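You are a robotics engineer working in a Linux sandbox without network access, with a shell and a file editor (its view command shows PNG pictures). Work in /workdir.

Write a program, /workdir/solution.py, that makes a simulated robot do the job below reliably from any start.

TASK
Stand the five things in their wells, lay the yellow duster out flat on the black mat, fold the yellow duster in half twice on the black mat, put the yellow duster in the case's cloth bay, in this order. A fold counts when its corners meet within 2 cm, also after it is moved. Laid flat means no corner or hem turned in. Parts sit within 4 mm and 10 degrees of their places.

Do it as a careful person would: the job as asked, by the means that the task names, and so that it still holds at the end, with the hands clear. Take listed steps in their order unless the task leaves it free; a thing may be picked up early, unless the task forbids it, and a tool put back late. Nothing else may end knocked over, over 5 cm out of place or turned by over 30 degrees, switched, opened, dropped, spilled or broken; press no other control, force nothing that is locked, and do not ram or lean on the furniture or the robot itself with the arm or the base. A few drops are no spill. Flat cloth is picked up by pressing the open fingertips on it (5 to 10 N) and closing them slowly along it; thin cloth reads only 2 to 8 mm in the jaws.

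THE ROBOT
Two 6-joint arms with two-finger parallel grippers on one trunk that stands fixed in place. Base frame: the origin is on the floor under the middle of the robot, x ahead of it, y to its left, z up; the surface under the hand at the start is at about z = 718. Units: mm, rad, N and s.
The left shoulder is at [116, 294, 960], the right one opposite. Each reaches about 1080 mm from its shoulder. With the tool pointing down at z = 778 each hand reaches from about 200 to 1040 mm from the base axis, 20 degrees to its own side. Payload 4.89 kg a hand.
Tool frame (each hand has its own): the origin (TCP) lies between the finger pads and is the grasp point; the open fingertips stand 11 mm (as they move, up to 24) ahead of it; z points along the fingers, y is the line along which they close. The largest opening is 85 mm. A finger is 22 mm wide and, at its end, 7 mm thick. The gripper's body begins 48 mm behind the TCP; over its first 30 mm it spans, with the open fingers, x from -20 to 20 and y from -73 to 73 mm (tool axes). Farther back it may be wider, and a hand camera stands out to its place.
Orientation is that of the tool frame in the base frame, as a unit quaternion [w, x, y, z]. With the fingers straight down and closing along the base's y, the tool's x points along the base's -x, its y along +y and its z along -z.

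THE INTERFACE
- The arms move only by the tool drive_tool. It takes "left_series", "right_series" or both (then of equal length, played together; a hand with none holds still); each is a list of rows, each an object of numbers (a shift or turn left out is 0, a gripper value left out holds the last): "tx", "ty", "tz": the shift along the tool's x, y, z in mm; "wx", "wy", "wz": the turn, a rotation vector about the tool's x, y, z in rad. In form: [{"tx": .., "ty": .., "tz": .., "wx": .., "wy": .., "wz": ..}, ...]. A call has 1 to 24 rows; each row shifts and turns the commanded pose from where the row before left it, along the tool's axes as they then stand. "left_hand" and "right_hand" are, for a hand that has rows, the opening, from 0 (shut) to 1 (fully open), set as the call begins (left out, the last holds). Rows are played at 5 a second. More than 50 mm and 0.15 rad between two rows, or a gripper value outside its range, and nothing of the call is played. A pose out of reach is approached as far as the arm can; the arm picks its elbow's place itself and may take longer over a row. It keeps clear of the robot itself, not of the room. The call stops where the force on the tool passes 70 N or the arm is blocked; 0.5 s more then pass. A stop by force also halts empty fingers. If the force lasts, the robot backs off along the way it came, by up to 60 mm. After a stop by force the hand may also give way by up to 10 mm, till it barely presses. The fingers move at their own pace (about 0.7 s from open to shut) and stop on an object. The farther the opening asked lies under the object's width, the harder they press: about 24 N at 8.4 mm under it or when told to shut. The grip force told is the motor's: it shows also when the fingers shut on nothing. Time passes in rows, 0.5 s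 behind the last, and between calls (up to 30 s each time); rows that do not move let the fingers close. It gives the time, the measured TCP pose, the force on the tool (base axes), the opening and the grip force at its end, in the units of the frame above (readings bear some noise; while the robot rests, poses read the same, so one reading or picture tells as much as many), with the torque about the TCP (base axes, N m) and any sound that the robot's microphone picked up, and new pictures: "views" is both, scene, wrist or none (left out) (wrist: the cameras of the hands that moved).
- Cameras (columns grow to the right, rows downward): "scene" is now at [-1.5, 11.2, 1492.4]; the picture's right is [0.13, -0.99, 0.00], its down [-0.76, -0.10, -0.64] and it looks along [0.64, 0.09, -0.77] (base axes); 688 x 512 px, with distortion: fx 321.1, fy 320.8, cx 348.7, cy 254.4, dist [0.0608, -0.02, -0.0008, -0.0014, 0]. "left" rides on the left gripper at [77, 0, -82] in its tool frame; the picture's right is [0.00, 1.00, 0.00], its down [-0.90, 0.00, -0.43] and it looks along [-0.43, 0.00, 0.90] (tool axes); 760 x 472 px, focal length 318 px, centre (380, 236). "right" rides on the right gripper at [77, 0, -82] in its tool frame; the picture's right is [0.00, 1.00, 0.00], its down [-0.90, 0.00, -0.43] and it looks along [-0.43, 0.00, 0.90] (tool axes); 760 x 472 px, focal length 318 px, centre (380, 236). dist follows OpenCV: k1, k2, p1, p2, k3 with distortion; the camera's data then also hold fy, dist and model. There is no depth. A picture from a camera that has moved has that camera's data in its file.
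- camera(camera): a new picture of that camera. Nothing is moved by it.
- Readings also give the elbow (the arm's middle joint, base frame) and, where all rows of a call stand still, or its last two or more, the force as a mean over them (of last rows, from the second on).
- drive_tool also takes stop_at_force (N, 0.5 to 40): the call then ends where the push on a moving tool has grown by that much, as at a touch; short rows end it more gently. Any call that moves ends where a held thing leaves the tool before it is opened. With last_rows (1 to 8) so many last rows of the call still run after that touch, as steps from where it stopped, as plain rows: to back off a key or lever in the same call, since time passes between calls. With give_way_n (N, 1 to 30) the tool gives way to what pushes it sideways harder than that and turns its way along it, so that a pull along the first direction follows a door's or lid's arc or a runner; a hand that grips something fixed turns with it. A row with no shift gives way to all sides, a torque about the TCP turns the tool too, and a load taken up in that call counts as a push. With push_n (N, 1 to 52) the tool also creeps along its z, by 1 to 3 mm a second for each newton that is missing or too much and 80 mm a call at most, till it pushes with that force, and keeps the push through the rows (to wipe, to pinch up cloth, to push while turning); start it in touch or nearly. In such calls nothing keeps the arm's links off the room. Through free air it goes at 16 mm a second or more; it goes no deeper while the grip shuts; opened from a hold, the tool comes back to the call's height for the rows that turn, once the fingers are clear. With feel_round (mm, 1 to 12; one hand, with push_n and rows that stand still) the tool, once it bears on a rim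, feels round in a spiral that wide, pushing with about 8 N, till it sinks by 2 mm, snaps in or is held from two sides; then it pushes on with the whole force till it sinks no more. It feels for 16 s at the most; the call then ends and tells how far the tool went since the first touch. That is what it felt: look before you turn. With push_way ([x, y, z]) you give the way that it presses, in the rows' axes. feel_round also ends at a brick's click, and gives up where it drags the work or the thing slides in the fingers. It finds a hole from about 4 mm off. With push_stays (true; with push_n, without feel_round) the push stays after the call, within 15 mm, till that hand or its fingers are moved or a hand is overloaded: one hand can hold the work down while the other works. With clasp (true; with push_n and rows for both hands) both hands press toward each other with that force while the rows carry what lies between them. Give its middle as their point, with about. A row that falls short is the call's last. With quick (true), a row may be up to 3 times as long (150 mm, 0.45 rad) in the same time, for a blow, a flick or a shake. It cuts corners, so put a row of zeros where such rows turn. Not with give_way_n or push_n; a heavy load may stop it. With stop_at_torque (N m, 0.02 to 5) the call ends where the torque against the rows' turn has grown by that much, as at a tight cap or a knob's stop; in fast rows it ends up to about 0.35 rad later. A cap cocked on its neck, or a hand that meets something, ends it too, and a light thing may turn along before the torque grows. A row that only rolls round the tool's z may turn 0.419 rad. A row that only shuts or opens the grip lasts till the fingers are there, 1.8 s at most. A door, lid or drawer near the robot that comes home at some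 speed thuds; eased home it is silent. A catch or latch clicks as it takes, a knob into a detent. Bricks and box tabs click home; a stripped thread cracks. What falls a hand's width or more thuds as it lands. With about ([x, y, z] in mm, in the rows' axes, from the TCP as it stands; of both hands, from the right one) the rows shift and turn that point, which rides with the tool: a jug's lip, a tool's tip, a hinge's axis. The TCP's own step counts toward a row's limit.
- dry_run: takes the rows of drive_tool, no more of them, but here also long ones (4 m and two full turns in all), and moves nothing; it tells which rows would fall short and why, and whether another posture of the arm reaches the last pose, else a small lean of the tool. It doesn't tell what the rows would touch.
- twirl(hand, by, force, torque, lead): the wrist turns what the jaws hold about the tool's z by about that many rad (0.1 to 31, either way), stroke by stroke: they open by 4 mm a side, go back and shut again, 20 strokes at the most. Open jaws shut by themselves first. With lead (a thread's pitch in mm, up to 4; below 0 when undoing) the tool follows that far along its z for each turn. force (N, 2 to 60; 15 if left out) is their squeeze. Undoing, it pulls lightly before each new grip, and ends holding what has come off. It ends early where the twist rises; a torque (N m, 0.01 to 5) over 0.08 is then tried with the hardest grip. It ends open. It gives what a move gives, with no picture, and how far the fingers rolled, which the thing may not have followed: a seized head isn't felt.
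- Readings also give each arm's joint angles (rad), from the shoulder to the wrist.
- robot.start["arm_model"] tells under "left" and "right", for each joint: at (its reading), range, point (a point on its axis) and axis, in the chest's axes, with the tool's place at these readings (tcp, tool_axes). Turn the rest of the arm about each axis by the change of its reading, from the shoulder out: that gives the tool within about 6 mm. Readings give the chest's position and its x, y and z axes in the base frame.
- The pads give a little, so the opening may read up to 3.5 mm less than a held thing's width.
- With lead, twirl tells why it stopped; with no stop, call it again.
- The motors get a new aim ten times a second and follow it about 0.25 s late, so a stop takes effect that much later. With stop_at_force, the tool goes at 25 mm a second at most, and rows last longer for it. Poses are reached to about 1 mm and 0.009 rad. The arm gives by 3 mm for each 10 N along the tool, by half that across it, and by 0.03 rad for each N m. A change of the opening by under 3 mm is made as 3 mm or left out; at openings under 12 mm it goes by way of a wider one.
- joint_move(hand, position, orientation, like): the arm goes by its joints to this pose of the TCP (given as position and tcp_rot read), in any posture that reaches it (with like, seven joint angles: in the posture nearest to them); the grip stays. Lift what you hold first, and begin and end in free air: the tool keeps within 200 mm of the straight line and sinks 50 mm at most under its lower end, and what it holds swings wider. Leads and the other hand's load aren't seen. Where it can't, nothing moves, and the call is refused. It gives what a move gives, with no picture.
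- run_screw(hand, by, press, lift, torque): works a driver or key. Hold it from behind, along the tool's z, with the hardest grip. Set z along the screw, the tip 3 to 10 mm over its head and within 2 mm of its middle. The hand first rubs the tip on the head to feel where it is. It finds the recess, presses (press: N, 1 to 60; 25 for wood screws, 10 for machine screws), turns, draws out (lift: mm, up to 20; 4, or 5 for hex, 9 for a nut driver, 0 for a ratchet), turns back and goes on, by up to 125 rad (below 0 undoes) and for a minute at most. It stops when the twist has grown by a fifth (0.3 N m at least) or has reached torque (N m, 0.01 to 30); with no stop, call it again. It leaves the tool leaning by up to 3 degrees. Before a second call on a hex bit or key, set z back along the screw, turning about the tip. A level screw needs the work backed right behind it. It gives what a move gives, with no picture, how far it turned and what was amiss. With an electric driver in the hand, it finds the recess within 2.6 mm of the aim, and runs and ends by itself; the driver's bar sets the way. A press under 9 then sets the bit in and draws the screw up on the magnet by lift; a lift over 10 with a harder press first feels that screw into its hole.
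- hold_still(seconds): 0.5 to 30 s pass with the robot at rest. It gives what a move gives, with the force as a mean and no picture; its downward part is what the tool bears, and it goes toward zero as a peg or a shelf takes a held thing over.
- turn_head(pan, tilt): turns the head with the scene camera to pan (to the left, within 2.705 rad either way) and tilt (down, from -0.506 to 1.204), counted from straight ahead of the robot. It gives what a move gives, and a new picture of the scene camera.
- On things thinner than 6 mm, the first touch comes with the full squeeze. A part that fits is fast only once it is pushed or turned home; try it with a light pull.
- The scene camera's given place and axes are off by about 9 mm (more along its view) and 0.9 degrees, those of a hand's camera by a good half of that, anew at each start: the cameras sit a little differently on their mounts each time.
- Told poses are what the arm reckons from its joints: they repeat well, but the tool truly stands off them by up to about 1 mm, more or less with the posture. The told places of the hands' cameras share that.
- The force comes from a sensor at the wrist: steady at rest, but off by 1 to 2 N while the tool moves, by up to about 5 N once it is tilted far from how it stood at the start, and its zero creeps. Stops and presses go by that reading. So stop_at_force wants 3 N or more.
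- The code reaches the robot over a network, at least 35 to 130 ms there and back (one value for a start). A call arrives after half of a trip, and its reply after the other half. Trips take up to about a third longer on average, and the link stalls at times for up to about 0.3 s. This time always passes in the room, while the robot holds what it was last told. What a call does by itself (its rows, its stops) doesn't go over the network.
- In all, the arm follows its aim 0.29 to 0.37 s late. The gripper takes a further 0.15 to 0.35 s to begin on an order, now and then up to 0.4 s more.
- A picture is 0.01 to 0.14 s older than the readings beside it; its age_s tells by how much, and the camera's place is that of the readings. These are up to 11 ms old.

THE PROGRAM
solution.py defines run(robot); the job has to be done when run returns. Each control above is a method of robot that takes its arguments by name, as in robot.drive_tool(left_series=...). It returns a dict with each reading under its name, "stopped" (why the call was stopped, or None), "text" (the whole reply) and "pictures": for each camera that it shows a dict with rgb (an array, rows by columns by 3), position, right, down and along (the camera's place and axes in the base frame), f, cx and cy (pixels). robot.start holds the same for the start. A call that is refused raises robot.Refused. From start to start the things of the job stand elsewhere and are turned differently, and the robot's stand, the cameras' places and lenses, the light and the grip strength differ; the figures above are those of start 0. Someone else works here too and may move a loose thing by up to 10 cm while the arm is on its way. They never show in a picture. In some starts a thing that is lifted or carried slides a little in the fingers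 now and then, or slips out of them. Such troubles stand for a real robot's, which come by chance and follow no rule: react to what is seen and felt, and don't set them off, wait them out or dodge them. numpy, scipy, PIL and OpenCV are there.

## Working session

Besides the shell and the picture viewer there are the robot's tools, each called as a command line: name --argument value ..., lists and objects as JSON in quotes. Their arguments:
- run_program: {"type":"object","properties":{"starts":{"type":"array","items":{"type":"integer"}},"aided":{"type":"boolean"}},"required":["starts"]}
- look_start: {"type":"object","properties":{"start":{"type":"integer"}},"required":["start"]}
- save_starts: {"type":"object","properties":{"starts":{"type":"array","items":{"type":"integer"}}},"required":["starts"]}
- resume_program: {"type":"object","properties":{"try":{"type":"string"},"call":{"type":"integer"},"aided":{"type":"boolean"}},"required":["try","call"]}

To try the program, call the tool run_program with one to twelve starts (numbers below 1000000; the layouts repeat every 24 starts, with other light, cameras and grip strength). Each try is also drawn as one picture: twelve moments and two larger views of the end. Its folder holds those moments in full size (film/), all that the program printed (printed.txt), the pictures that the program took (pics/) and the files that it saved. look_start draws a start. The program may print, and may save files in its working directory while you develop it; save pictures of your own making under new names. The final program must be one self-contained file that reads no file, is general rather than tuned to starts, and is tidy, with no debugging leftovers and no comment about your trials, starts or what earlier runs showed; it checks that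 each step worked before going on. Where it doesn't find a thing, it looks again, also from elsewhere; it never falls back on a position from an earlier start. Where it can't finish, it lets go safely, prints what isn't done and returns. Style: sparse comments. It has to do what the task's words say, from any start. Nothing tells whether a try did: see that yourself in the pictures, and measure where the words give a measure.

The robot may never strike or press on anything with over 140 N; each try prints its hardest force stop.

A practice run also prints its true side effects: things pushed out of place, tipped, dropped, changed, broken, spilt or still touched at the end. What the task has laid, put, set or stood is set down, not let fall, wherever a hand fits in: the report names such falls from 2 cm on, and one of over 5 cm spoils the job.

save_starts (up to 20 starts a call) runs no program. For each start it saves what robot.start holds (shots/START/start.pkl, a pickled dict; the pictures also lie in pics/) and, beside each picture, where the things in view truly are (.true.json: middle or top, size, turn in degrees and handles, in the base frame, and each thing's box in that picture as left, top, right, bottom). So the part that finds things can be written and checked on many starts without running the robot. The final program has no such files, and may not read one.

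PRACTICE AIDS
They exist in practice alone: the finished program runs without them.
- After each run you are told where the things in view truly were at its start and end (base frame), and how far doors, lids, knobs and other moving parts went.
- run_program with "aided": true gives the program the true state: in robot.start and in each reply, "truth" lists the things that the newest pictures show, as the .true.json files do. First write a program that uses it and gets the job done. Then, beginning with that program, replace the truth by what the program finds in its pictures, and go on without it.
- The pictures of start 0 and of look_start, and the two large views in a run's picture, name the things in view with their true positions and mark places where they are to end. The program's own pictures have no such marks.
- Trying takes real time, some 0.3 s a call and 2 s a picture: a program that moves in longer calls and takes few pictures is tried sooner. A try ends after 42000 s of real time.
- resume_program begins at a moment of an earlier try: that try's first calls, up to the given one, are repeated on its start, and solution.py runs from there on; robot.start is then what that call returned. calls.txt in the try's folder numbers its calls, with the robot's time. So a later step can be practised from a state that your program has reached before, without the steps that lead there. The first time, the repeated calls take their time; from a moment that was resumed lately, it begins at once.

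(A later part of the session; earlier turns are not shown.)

View /workdir/dev/m1.png

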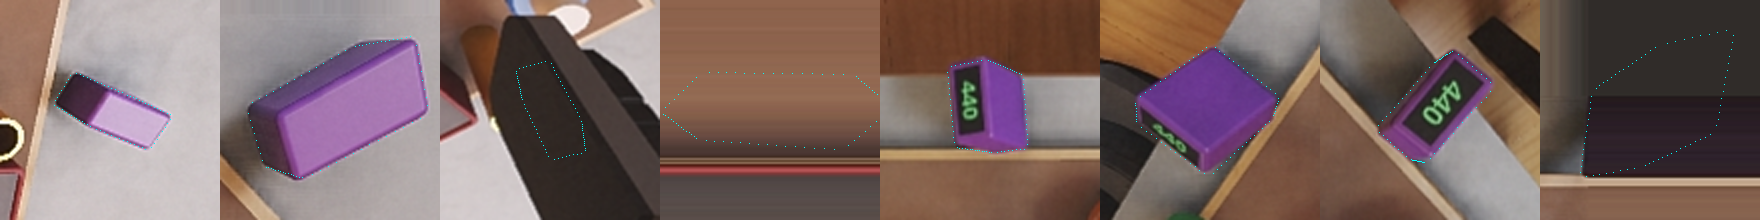

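```bash
cd /workdir && ls && wc -l src/*.py && cat src/a_base.py src/b_view.py
```

```text
dev
pics
runs
shots
solution.py
src
start0
  190 src/a_base.py
  110 src/b_view.py
  194 src/c_space.py
  311 src/d_things.py
  131 src/f_job.py
  211 src/g_pack.py
   47 src/x_common.py
   30 src/x_exp1.py
   28 src/x_exp2.py
   14 src/x_exp3.py
   21 src/x_exp4.py
   24 src/x_exp5.py
   25 src/x_exp6.py
   16 src/x_exp7.py
   17 src/x_exp8.py
 1369 total
"""Packs the guitar care case: five things into their wells, then the duster, flattened and folded twice."""
import functools
import itertools

import cv2
import numpy as np
from scipy import ndimage, optimize
from scipy.spatial.transform import Rotation

HANDS = ("left", "right")
UP = np.array([0.0, 0.0, 1.0])
LENS = np.array([77.0, 0.0, -82.0])


class Trouble(Exception):
    """A step that could not be carried out."""


# ---------------------------------------------------------------- geometry

def unit(v):
    v = np.asarray(v, float)
    return v / max(np.linalg.norm(v), 1e-9)


def length(v):
    return np.linalg.norm(v, axis=-1)


def turn(rotvec):
    return Rotation.from_rotvec(rotvec).as_matrix()


def rotvec(matrix):
    return Rotation.from_matrix(matrix).as_rotvec()


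def heading(angle):
    return np.array([np.cos(angle), np.sin(angle), 0.0])


def bearing(v):
    return np.arctan2(v[1], v[0])


def wrap(angle, period=2 * np.pi):
    return (angle + period / 2) % period - period / 2


def at_height(p, z):
    return np.array([p[0], p[1], z], float)


def tool_axes(along, closing):
    z = unit(along)
    y = unit(closing - z * (closing @ z))
    return np.column_stack([np.cross(y, z), y, z])


def compose(a, b):
    """Poses are pairs of a place and axes; this is b, given in the frame of a."""
    return a[0] + a[1] @ b[0], a[1] @ b[1]


def inverse(a):
    return -a[1].T @ a[0], a[1].T


def facing(yaw, lean=0.0):
    """Fingers down and leaning toward yaw, with the camera behind them."""
    return turn(UP * yaw) @ turn([0, np.pi - lean, 0])


# ---------------------------------------------------------------- arms

class Chain:
    """Kinematic model of one arm."""
    JOINTS = [0, 1, 3, 4, 5, 6]

    def __init__(self, model, chest):
        self.zero = np.array(model["at"])[self.JOINTS]
        self.range = np.array(model["range"])[self.JOINTS]
        self.points = np.array(model["point"])[self.JOINTS] + chest
        self.axes = np.array([unit(a) for a in np.array(model["axis"])[self.JOINTS]])
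        self.skews = [np.cross(np.eye(3), a) for a in self.axes]
        self.tcp = np.array(model["tcp"]) + chest
        self.tool = Rotation.from_matrix(np.array(model["tool_axes"]).T).as_matrix()
        self.base = self.points[0]
        lateral, out = self.axes[1], np.cross(self.axes[1], UP)
        wrist = self.points[4] + self.axes[4] * ((self.points[5] - self.points[4]) @ self.axes[4])
        self.upper, self.fore = [length(np.cross(v, lateral)) for v in np.diff(self.points[1:4], axis=0)]
        self.link, self.hand = length(wrist - self.points[4]), length(self.tcp - wrist)
        self.side = (wrist - self.base) @ lateral
        self.signs = np.sign([self.axes[0][2], 1, 1, 1, self.axes[4] @ out, self.axes[5][2]])
        self.zero_posture = self.posture(self.tcp, self.tool)

    def forward(self, q):
        rot, shift, points, axes = np.eye(3), np.zeros(3), [], []
        for point, axis, skew, angle in zip(self.points, self.axes, self.skews, q - self.zero):
            points.append(rot @ point + shift)
            axes.append(rot @ axis)
            rot = rot @ (np.eye(3) + np.sin(angle) * skew + (1 - np.cos(angle)) * skew @ skew)
            shift = points[-1] - rot @ point
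        return rot @ self.tcp + shift, rot @ self.tool, np.array(points), np.array(axes)

    def solve(self, p, rot, margin=0.1):
        """Elbow-up joint angles for a pose, or None."""
        angles = self.posture(p, rot)
        if angles is None:
            return None
        q = self.zero + (angles - self.zero_posture) * self.signs
        q[5] = wrap(q[5])
        return q if np.all((q > self.range[:, 0] + margin) & (q < self.range[:, 1] - margin)) else None

    def posture(self, p, rot):
        wrist = p - rot[:, 2] * self.hand - self.base
        span = length(wrist[:2])
        if span < abs(self.side) + 60:
            return None
        yaw = bearing(wrist) - np.arcsin(self.side / span)
        local = np.array([heading(yaw), heading(yaw + np.pi / 2), UP])
        wrist, (x, _, z) = local @ wrist, (local @ rot).T
        if abs(z[1]) > 0.95:
            return None
        link = unit([-z[2], 0, z[0]])
        out, _, high = wrist - link * self.link
        cosine = (out ** 2 + high ** 2 - self.upper ** 2 - self.fore ** 2) / (2 * self.upper * self.fore)
        if abs(cosine) > 1:
            return None
        elbow = np.arccos(cosine)
        rise = np.arctan2(high, out) + np.arctan2(self.fore * np.sin(elbow), self.upper + self.fore * cosine)
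        roll = np.arctan2(-link @ (local @ rot[:, 1]), -link @ x)
        return np.array([yaw, -rise, elbow, np.arctan2(link[2], link[0]) - rise + elbow, np.arcsin(z[1]), roll])


class Body:
    """The robot, with its latest readings and straight-line moves."""

    def __init__(self, robot):
        self.robot = robot
        self.reading = robot.start
        chest = np.array(robot.start["chest position"])
        self.chain = {h: Chain(robot.start["arm_model"][h], chest) for h in HANDS}

    def pose(self, hand):
        w, x, y, z = self.reading[hand + "_tcp_rot"]
        return np.array(self.reading[hand + "_position"]), Rotation.from_quat([x, y, z, w]).as_matrix()

    def joints(self, hand):
        return np.array(self.reading[hand + "_joint angles"])[Chain.JOINTS]

    def width(self, hand):
        return self.reading[hand + "_width"]

    def force(self, hand):
        return np.array(self.reading[hand + "_force"])

    def drive(self, **arguments):
        self.reading = self.robot.drive_tool(**arguments)
        return self.reading["stopped"]

    def follow(self, paths, step=45.0, swing=0.14, grip=None, **options):
        """Takes each hand through its poses, all in time with each other. Returns why it stopped early, if so."""
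        rows = {h: [] for h in paths}
        last = {h: self.pose(h) for h in paths}
        for goals in zip(*paths.values()):
            legs = {h: (p - last[h][0], rotvec(last[h][1].T @ rot)) for h, (p, rot) in zip(paths, goals)}
            count = int(max(max(length(s) / step, length(w) / swing) for s, w in legs.values())) + 1
            for h, (shift, spin) in legs.items():
                for i in range(count):
                    local = (last[h][1] @ turn(spin * i / count)).T @ shift
                    values = np.concatenate([local, spin]) / count
                    rows[h].append(dict(zip(("tx", "ty", "tz", "wx", "wy", "wz"), values.tolist())))
            last = dict(zip(paths, goals))
        openings = {h + "_hand": float(np.clip(mm / 85, 0, 1)) for h, mm in (grip or {}).items()}
        for first in range(0, len(next(iter(rows.values()))), 24):
            stopped = self.drive(**{h + "_series": r[first:first + 24] for h, r in rows.items()}, **openings, **options)
            if stopped:
                return stopped
            openings = {}
        return None

    def move(self, hand, p, rot=None, grip=None, **options):
        rot = self.pose(hand)[1] if rot is None else rot
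        return self.follow({hand: [(p, rot)]}, grip=None if grip is None else {hand: grip}, **options)

    def jaws(self, openings, rows=1, **options):
        series = {h + "_series": [{"tx": 0.0}] * rows for h in openings}
        return self.drive(**series, **{h + "_hand": float(np.clip(mm / 85, 0, 1)) for h, mm in openings.items()},
                          **options)


# ---------------------------------------------------------------- pictures

class View:
    """One picture. mount is the camera's small shift and turn from its told place; tool is its hand's pose."""

    def __init__(self, picture, mount=np.zeros(6), tool=None, opening=85.0):
        self.rgb = np.asarray(picture["rgb"])
        self.told_place = np.array(picture["position"], float)
        self.told_axes = np.column_stack([picture["right"], picture["down"], picture["along"]])
        self.focal = np.array([picture["f"], picture.get("fy", picture["f"])])
        self.centre = np.array([picture["cx"], picture["cy"]]) - 0.5
        self.dist = picture.get("dist")
        self.tool, self.opening = tool, opening
        self.smooth = cv2.GaussianBlur(self.rgb.astype(np.float32), (0, 0), 0.8)
        self.grey = self.smooth.mean(axis=2)
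        self.remount(mount)

    def remount(self, mount):
        self.place = self.told_place + self.told_axes @ mount[:3]
        self.axes = self.told_axes @ turn(mount[3:])
        self.__dict__.pop("clear", None)

    def clear(self):
        """The part of the picture that the hand doesn't hide."""
        clear = np.pad(np.ones(np.array(self.grey.shape) - 4, bool), 2)
        half, tip = self.opening / 2, tip_reach(self.opening)
        sections = [(12, half - 0.5, half + 8.5, tip + 0.5), (12, half - 0.5, half + 14, tip - 8),
                    (12, half - 0.5, half + 18, tip - 36), (20, half - 1, half + 34, tip - 50), (20, 0, 75, -75)]
        for (first, second), side in itertools.product(zip(sections, sections[1:]), (-1, 1) if self.tool else ()):
            corners = [(x, side * y, z) for w, *ys, z in (first, second) for x in (-w, w) for y in ys]
            clear &= ~self.shadow(self.tool[0] + corners @ self.tool[1].T)
        if self.tool:
            clear[int(self.project(self.tool[0] + self.tool[1] @ [38, 0, -61])[1]):] = False
        return clear

    def shadow(self, points):
        """The part of the picture that a convex body with these corners covers."""
        mask = np.zeros(self.grey.shape, np.uint8)
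        cv2.fillConvexPoly(mask, cv2.convexHull(np.int32(np.clip(self.project(points), -3e3, 3e3).round())), 1)
        return mask > 0

    def project(self, points):
        local = (np.asarray(points) - self.place) @ self.axes
        flat = local[..., :2] / np.maximum(local[..., 2:], 1e-3)
        if self.dist is not None:
            k1, k2, p1, p2, k3 = self.dist
            x, y = np.clip(flat[..., 0], -9, 9), np.clip(flat[..., 1], -9, 9)
            r2 = np.minimum(x * x + y * y, 2.0)
            gain = 1 + r2 * (k1 + r2 * (k2 + r2 * k3))
            flat = np.stack([x * gain + 2 * p1 * x * y + p2 * (r2 + 2 * x * x),
                             y * gain + 2 * p2 * x * y + p1 * (r2 + 2 * y * y)], axis=-1)
        return flat * self.focal + self.centre

    def scale(self, point):
        """Pixels per mm at a point."""
        return self.focal[0] / max((point - self.place) @ self.axes[:, 2], 60)

    def rays(self, pixels):
        flat = (np.asarray(pixels, float) - self.centre) / self.focal
        return np.concatenate([flat, np.ones_like(flat[..., :1])], axis=-1) @ self.axes.T

    def on_level(self, pixels, z):
        rays = self.rays(pixels)
        return self.place + rays * (z - self.place[2]) / np.minimum(rays[..., 2:], -1e-3)

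    def sample(self, image, points):
        """Values of an image of this view at points of the room; 0 outside the picture."""
        pixels = np.clip(self.project(points), -9, 9999).astype(np.float32)
        grid = pixels.reshape(-1, pixels.shape[-2], 2)
        values = cv2.remap(np.asarray(image, np.float32), grid, None, cv2.INTER_LINEAR)
        return values.reshape(pixels.shape[:-1] + image.shape[2:])


class Frame:
    """A level frame on the table."""

    def __init__(self, origin, yaw):
        self.origin, self.yaw = np.asarray(origin, float), yaw
        self.axes = turn(UP * yaw)

    def to_room(self, local):
        return self.origin + np.asarray(local, float) @ self.axes.T

    def to_local(self, points):
        return (np.asarray(points) - self.origin) @ self.axes

    def grid(self, xs, ys, z=0.0):
        x, y = np.meshgrid(xs, ys)
        return self.to_room(np.stack([x, y, np.full(x.shape, z)], axis=-1))


def find_edges(view, points, outward, along, reach, usable, image=None, least=3.0):
    """Looks along each outward direction for a dark-to-light edge. Gives pixels, their normals and which were found."""
    image = view.grey if image is None else image
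    pixels = view.project(points)
    ahead = view.project(points + outward) - pixels
    tangents = view.project(points + along) - pixels
    normals = tangents[:, ::-1] * [1, -1] / np.maximum(length(tangents), 1e-9)[:, None]
    normals *= np.sign(np.sum(normals * ahead, axis=1))[:, None]
    steps = np.arange(-reach - 1, reach + 1.01, 0.25)
    lines = np.clip(pixels[:, None] + steps[:, None] * normals[:, None], -9, 9999).astype(np.float32)
    profile = cv2.remap(image, lines, None, cv2.INTER_CUBIC)
    slope = ndimage.gaussian_filter1d(profile, 2.5, axis=1, order=1, mode="nearest") * 4
    best = slope.argmax(axis=1)
    seen = cv2.remap(usable.astype(np.uint8), lines, None, cv2.INTER_NEAREST).all(axis=1)
    found = seen & (slope.max(axis=1) > least) & (np.abs(steps[best]) < reach)
    return pixels + steps[best][:, None] * normals, normals, found
```

```bash
cd /workdir && cat src/c_space.py src/f_job.py
```

```text
# ---------------------------------------------------------------- the bench

# Sizes in the bench frame: origin on the table under the cloth bay's middle, x toward the mat, y toward the back.
MAT, MAT_HALF = np.array([365.6, -31.6, 0.0]), 210.0
BOARD_TOP, BAY_FLOOR, FOAM_TOP = 12.0, 17.0, 42.5
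TABLE = (-604, 588, -278, 620, -60, 0)
BOARD = (-280, 140, -239, 121, 0, BOARD_TOP)
CASE = (-260, 120, -116, 115, 0, BAY_FLOOR)
BAY = (-113, 113, -109, 109)
WALLS = [(-260, -113, -116, 115, 0, 44), (113, 120, -116, 115, 0, 44),
         (-113, 113, -116, -109, 0, 44), (-113, 113, 109, 115, 0, 44)]
KEEP_OUT = [(270, 480, 335, 620, 0, 1500), (-1200, -215, -1200, -298, -60, 48), (-1200, -330, -1200, -300, 0, 110)]
WELLS = {"tin": (-215.4, -12.3, 52.8), "tuner": (-184.3, -78.1, 43.1, 25.1), "slide": (-144.6, -12.1, 24.9),
         "oil": (-147.8, 64.9, 29.7), "cleaner": (-217.8, 64.7, 38.8)}


def inside(points, box, grow=0.0):
    x, y = points[..., 0], points[..., 1]
    return (x > box[0] - grow) & (x < box[1] + grow) & (y > box[2] - grow) & (y < box[3] + grow)


def on_mat(points, grow=0.0):
    return np.abs(points - MAT)[..., :2].max(axis=-1) < MAT_HALF + grow


def tip_reach(opening):
    """How far the fingertips stand ahead of the TCP."""
    return np.sqrt(57.15 ** 2 - (opening / 2 - 5) ** 2) - 33


def hand_balls(opening):
    """The hand as balls (x, y, z, radius) in the tool frame."""
    half, tip = opening / 2, tip_reach(opening)
    finger = [(x, half + 3.7, tip - back, 3.7) for x in (-8, 0, 8) for back in (3, 11, 19, 27)]
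    finger += [(x, y, z, r) for x in (-7, 7) for y, z, r in (
        (half + 8, tip - 38, 8), (half + 18, tip - 56, 13), (half * 0.6 + 38, -50 - half / 2, 13), (52, -85, 17),
        (15, -68, 15))]
    finger = np.array(finger)
    return np.vstack([finger, finger * [1, -1, 1, 1], [(0, 0, z, 43) for z in (-110, -150, -195, -242)],
                      [(80, 0, -93, 31), (50, 0, -110, 22)]])


def placed(balls, p, rot):
    return np.column_stack([p + balls[:, :3] @ rot.T, balls[:, 3]])


def arm_balls(chain, q):
    _, _, points, axes = chain.forward(q)
    links = [(points[2], points[3], 9, 42), (points[3] - axes[3] * 20, points[4], 5, 44),
             (points[4] - axes[4] * 10, points[4] + axes[4] * 110, 4, 44)]
    return np.vstack([np.column_stack([np.linspace(a, b, n), np.full(n, r)]) for a, b, n, r in links])


class Obstacles:
    """Boxes and cylinders, each given as (middle, axes, half sizes, whether round)."""

    def __init__(self, solids):
        self.middles, self.axes, self.halves, self.round = (np.array(part) for part in zip(*solids))

    def gap(self, balls):
        local = np.abs((balls[None, :, :3] - self.middles[:, None]) @ self.axes)
        local[self.round, :, 0] = length(local[self.round, :, :2])
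        local[self.round, :, 1] = -1e3
        beyond = local - self.halves[:, None]
        return (length(np.maximum(beyond, 0)) + np.minimum(beyond.max(axis=2), 0) - balls[:, 3]).min()


def block(frame, box):
    low, high = np.array(box[::2], float), np.array(box[1::2], float)
    return frame.to_room((low + high) / 2), frame.axes, (high - low) / 2, False


def sketch(points, slant, level):
    """Rough colours of the bench, seen along slant at points that lie at the given level."""
    table, foam = (points + slant / slant[2] * (z - level) for z in (0, FOAM_TOP))
    colours = np.empty(points.shape, np.float32)
    colours[:] = 180, 175, 170
    colours[on_mat(table)] = 85, 75, 72
    colours[inside(table, BOARD)] = 170, 125, 95
    colours[inside(foam, CASE) | inside((foam + 2 * table) / 3, CASE)] = 120, 50, 50
    colours[inside(foam, CASE, -6)] = 135, 120, 122
    colours[inside(foam, BAY)] = 90, 82, 80
    for x, y, *size in WELLS.values():
        offset = np.abs(foam[..., :2] - [x, y]) / np.array(size) * 2
        colours[(length(offset) if len(size) == 1 else offset.max(axis=-1)) < 1] = 50
    return colours


def match_sketch(view, guess, middle, half, level, span, yaws, step):
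    """Slides and turns a part of the sketch over a picture. Gives the best likeness and its bench frame."""
    ticks = np.arange(-int(np.hypot(*half) / step), int(np.hypot(*half) / step) + 1) * step
    field = np.arange(-int(span / step) - len(ticks) // 2, int(span / step) + len(ticks) // 2 + 1) * step
    ground = Frame(guess.to_room([*middle, 0]), 0.0)
    points = ground.grid(field, field, level)
    seen = view.sample(view.clear, points) > 0.5
    picture = np.clip(view.sample(view.smooth, points), 50, 180)
    picture[~seen] = picture[seen].mean(axis=0) if seen.any() else 0
    best = (0.0, guess)
    for yaw in guess.yaw + yaws:
        local = Frame([*middle, 0], -yaw).grid(ticks, ticks)
        used = np.all(np.abs(local[..., :2] - middle) < half, axis=-1) & ~on_mat(local, -70)
        pattern = sketch(local, (view.place - guess.origin) @ turn(UP * yaw), level)
        pattern = (pattern - pattern[used].mean(axis=0)) * used[..., None]
        weights = used.astype(np.float32)
        spread = cv2.matchTemplate((picture ** 2).sum(axis=2), weights, cv2.TM_CCORR) - sum(
            cv2.matchTemplate(c, weights, cv2.TM_CCORR) ** 2 for c in cv2.split(picture)) / used.sum()
        likeness = cv2.matchTemplate(picture, pattern, cv2.TM_CCORR) / np.sqrt(
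            np.maximum(spread, 100 * used.sum()) * (pattern ** 2).sum())
        _, score, _, spot = cv2.minMaxLoc(likeness)
        if score > best[0]:
            centre = ground.to_room([*field[np.array(spot) + len(ticks) // 2], 0])
            best = (score, Frame(centre - turn(UP * yaw) @ [*middle, 0], yaw))
    return best


def box_outline(x, y, z, size, count):
    along = np.linspace(-0.38, 0.38, count)[:, None]
    sides = [np.array(side) for side in ((1, 0, 0), (-1, 0, 0), (0, 1, 0), (0, -1, 0))]
    return (np.vstack([[x, y, z] + (s / 2 + along * np.cross(UP, s)) * [*size, 0] for s in sides]),
            np.repeat(sides, count, axis=0))


def well_rims(names):
    rims = []
    ring = np.array([heading(a) for a in np.linspace(0, 2 * np.pi, 32, endpoint=False)])
    for x, y, *size in (WELLS[name] for name in names):
        rims.append(([x, y, FOAM_TOP] + ring * size[0] / 2, ring) if len(size) == 1
                    else box_outline(x, y, FOAM_TOP, size, 8))
    return [np.vstack(part) for part in zip(*rims)]


def finger_edges(view):
    """Points, outward directions and tangents of the outline of the open finger pads."""
    edges = [((11, y, 7.5), (0, 0, 1), (0, 1, 0)) for y in np.linspace(44.5, 47.8, 6)]
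    edges += [((-11, 42.9, z), (0, -1, 0), (0, 0, 1)) for z in np.linspace(-20, 5, 12)]
    edges += [((11, 49.1, z), (0, 1, 0), (0, 0, 1)) for z in np.linspace(2, 6, 4)]
    points, outward, along = np.vstack([edges, np.multiply(edges, [1, -1, 1])]).transpose(1, 0, 2) @ view.tool[1].T
    return points + view.tool[0], outward, along


def spot_fingers(view, steady):
    """Points on the pads' outline, and the pixels at which they stand out most from the background."""
    points, outward, _ = finger_edges(view)
    ticks = np.arange(-16, 16.1, 1.25)
    shifts = np.array(list(itertools.product(ticks, ticks, ticks * 1.4))) @ view.axes.T
    outer, inner = (view.sample(steady, points + outward * side + shifts[:, None]) for side in (1.2, -1.2))
    return points, view.project(points + shifts[np.minimum(outer - inner, 40).sum(axis=1).argmax()])


def calibrate(sightings, bench, fixed=False):
    """Fits a camera's mount, and the bench frame unless it is fixed, to the edges of wells, mat and fingers.

    sightings pairs each view with where the bench roughly seems to be in it, and the middle of what it shows.
    """
    scale = np.array([1, 1, 1, 1e-3, 1e-3, 1e-3])
    marks, outward = (np.vstack(part) for part in zip(well_rims(WELLS), box_outline(*MAT, [2 * MAT_HALF] * 2, 14)))
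    views = [view for view, _, _ in sightings]
    steady = np.mean([np.minimum(view.grey, 140) for view in views], axis=0)

    def applied(x):
        for view in views:
            view.remount(x[:6] * scale)
        return bench if fixed else Frame(bench.origin + x[6:9], bench.yaw + x[9] * 1e-3)

    def rough_errors(x):
        frame = applied(x)
        errors = [view.project(frame.to_room(points)) - pixels for view, points, pixels in rough]
        return np.append(np.vstack(errors + [views[0].project(pad_points) - pad_pixels]), x * ([0.2] * 6 + [0.01] * 4))

    def edge_errors(x):
        points = applied(x).to_room(marks)
        return np.concatenate([np.sum((view.project(points if own is None else own) - pixels) * normals, axis=1)[found]
                               for view, own, pixels, normals, found in edges] + [x / 20])

    x = np.zeros(10)
    applied(x)
    rough = [(view, points, view.project(seeming.to_room(points))) for view, seeming, middle in sightings
             for points in [box_outline(*middle, (200, 200), 2)[0]]]
    pad_points, pad_pixels = spot_fingers(views[0], steady)
    x = optimize.least_squares(rough_errors, x, loss="soft_l1", f_scale=2).x
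    for reach in (7, 4, 2):
        frame = applied(x)
        sides = outward @ frame.axes.T
        edges = [(view, None, *find_edges(view, frame.to_room(marks), sides, np.cross(UP, sides), reach, view.clear))
                 for view in views]
        edges += [(view, pads[0], *find_edges(view, *pads, reach, steady >= 0, steady, 8))
                  for view in views for pads in [finger_edges(view)]]
        fit = optimize.least_squares(edge_errors, x, loss="soft_l1" if reach > 4 else "cauchy", f_scale=reach / 4)
        x = fit.x
    if np.sum(np.abs(fit.fun) < 1) < 30 * len(views):
        raise Trouble("the pictures of the bench don't agree")
    return x[:6] * scale, applied(x)


# ---------------------------------------------------------------- moving and looking

OVERVIEWS = [((-70, -160, 30), 400, np.pi / 2), ((-20, -180, 30), 340, np.pi / 2 + 0.65, 0.15),
             ((-160, -170, 30), 340, np.pi / 2 - 0.7, 0.15)]


class Worker(Body):
    """The robot at the bench: finds it, looks about and moves clear of what stands there."""

    def __init__(self, robot):
        super().__init__(robot)
        self.mount = {hand: np.zeros(6) for hand in HANDS}
        self.bench = self.white = self.hand = None
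        self.things = {}

    def look(self, camera):
        picture = self.robot.camera(camera=camera)["pictures"][camera]
        if camera == "scene":
            return View(picture)
        return View(picture, self.mount[camera], self.pose(camera), self.width(camera))

    def obstacles(self, without=()):
        solids = [block(self.bench, box) for box in [TABLE, BOARD, CASE] + WALLS + KEEP_OUT]
        return Obstacles(solids + [thing.solid() for name, thing in self.things.items() if name not in without])

    def balls(self, hand, p, rot, q, local):
        return np.vstack([placed(local, p, rot), arm_balls(self.chain[hand], q)])

    def ways(self, hand, start, goal):
        """Ways between two poses on which no joint passes its end, the low and straight ones first."""
        chain = self.chain[hand]
        for rise, straight in itertools.product((None, 0, 40, 90, 160, 240), (True, False)):
            level = max(start[0][2], goal[0][2]) + (rise or 0)
            ends = [start, goal] if rise is None else [(at_height(p, level), rot) for p, rot in (start, goal)]
            first, last = (chain.solve(*end, margin=-0.05) for end in ends)
            if first is None or last is None:
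                continue
            count = int(max(np.abs(last - first).max() / 0.12, length(ends[1][0] - ends[0][0]) / 40)) + 2
            between = [chain.forward(q)[:2] for q in np.linspace(first, last, count)]
            if straight:
                between = [(p, rot) for p, (_, rot) in zip(np.linspace(ends[0][0], ends[1][0], count), between)]
            yield [ends[0]] + between[1:-1] + [ends[1], goal]

    def travel(self, hand, p, rot, grip=None, load=None, without=(), **options):
        """Goes to a pose through free air. load gives balls for what the hand carries."""
        chain, other = self.chain[hand], HANDS[hand == "left"]
        local = np.vstack([hand_balls(self.width(hand)), hand_balls(self.width(hand) if grip is None else grip)]
                          + ([] if load is None else [load]))
        obstacles = self.obstacles(without)
        idle = self.balls(other, *self.pose(other), self.joints(other), hand_balls(self.width(other)))

        def gap(pose):
            q = chain.solve(*pose, margin=-0.05)
            if q is None:
                return -np.inf
            balls = self.balls(hand, *pose, q, local)
            apart = length(balls[:, None, :3] - idle[:, :3]) - balls[:, 3:] - idle[:, 3]
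            return min(obstacles.gap(balls), apart.min())

        wanted = min(20, gap(self.pose(hand)) - 2, gap((p, rot)) - 2)
        for way in self.ways(hand, self.pose(hand), (p, rot)):
            if wanted > -np.inf and all(gap(pose) > wanted for pose in way):
                way = [b for a, b in zip([self.pose(hand)] + way, way)
                       if length(a[0] - b[0]) > 0.05 or not np.allclose(a[1], b[1], atol=1e-3)] or way[-1:]
                return self.follow({hand: way}, grip=None if grip is None else {hand: grip}, **options)
        raise Trouble(f"there is no free way for the {hand} hand")

    def vantage(self, hand, target, distance, yaw, lean=0.0):
        """A pose within reach, as near as may be to the one asked, from which the hand's camera sees the target."""
        chain, obstacles = self.chain[hand], self.obstacles()
        outward = unit(at_height(target - chain.base, 0))
        for farther, tip in itertools.product((0, 50, 110), np.arange(0, 0.9, 0.08)):
            rot = turn(np.cross(outward, UP) * tip) @ facing(yaw, lean)
            p = target - rot @ (LENS + unit([-0.36, 0, 0.93]) * (distance + farther))
            q = chain.solve(p, rot, margin=0.25)
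            if q is not None and obstacles.gap(self.balls(hand, p, rot, q, hand_balls(85))) > 25:
                return p, rot
        return None

    def look_from(self, hand, target, distance, yaw, lean=0.0):
        """Pictures of a place on the bench: one, or none where the hand can't get there."""
        pose = self.vantage(hand, self.bench.to_room(target), distance, self.bench.yaw + yaw, lean)
        if pose is None:
            return []
        self.travel(hand, *pose, grip=85)
        self.jaws({hand: 85})
        return [self.look(hand)]

    def park(self, hand):
        side = np.sign(self.chain[hand].base[1])
        self.travel(hand, np.array([480, side * 560, 1080.0]), facing(0.0))

    def find_bench(self):
        view = View(self.robot.start["pictures"]["scene"])
        guess = Frame([750, 0, 721], 0.0)
        for pan in (0.0, -0.5, 0.5, None):
            score, self.bench = match_sketch(view, guess, (130, -20), (465, 245), 0, 600,
                                             np.radians(np.arange(0, 360, 4)), 12)
            if score > 0.52:
                self.bench = match_sketch(view, self.bench, (130, -20), (465, 245), 0, 20,
                                          np.radians(np.arange(-4, 4.1)), 4)[1]
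                return
            if pan is not None:
                self.reading = self.robot.turn_head(pan=pan, tilt=0.87)
                view = self.look("scene")
        raise Trouble("the case and the mat are not to be seen")

    def survey(self):
        """Finds the bench exactly, and with it how the working hand's camera sits. Returns the pictures taken."""
        self.find_bench()
        wells = self.bench.to_room([-180, 0, 0])
        self.hand, idle = sorted(HANDS, key=lambda h: length(wells - self.chain[h].base))
        self.park(idle)
        sightings = []
        for place in [OVERVIEWS[0], (MAT, 430, np.pi / 2), OVERVIEWS[1], ((-185, -5, 43), 200, 2.4), OVERVIEWS[2]]:
            middle, half = (MAT, (235, 235)) if place[0] is MAT else ((-110, 0, FOAM_TOP), (175, 140))
            for view in self.look_from(self.hand, *place):
                score, seeming = match_sketch(view, self.bench, middle[:2], half, middle[2], 40 if sightings else 80,
                                              np.radians(np.arange(-4, 4.1)), 2.5)
                if score > 0.4:
                    self.bench = self.bench if sightings else seeming
                    sightings.append((view, seeming, middle))
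        if len(sightings) < 3:
            raise Trouble("the case is not to be seen from close by")
        self.mount[self.hand], self.bench = calibrate(sightings, self.bench)
        views = [view for view, _, _ in sightings]
        table = self.bench.grid(np.arange(-250, 100, 10), np.arange(190, 260, 10))
        self.white = np.median(np.vstack([v.sample(v.smooth, table)[v.sample(v.clear, table) > 0.5] for v in views]), 0)
        return views
```

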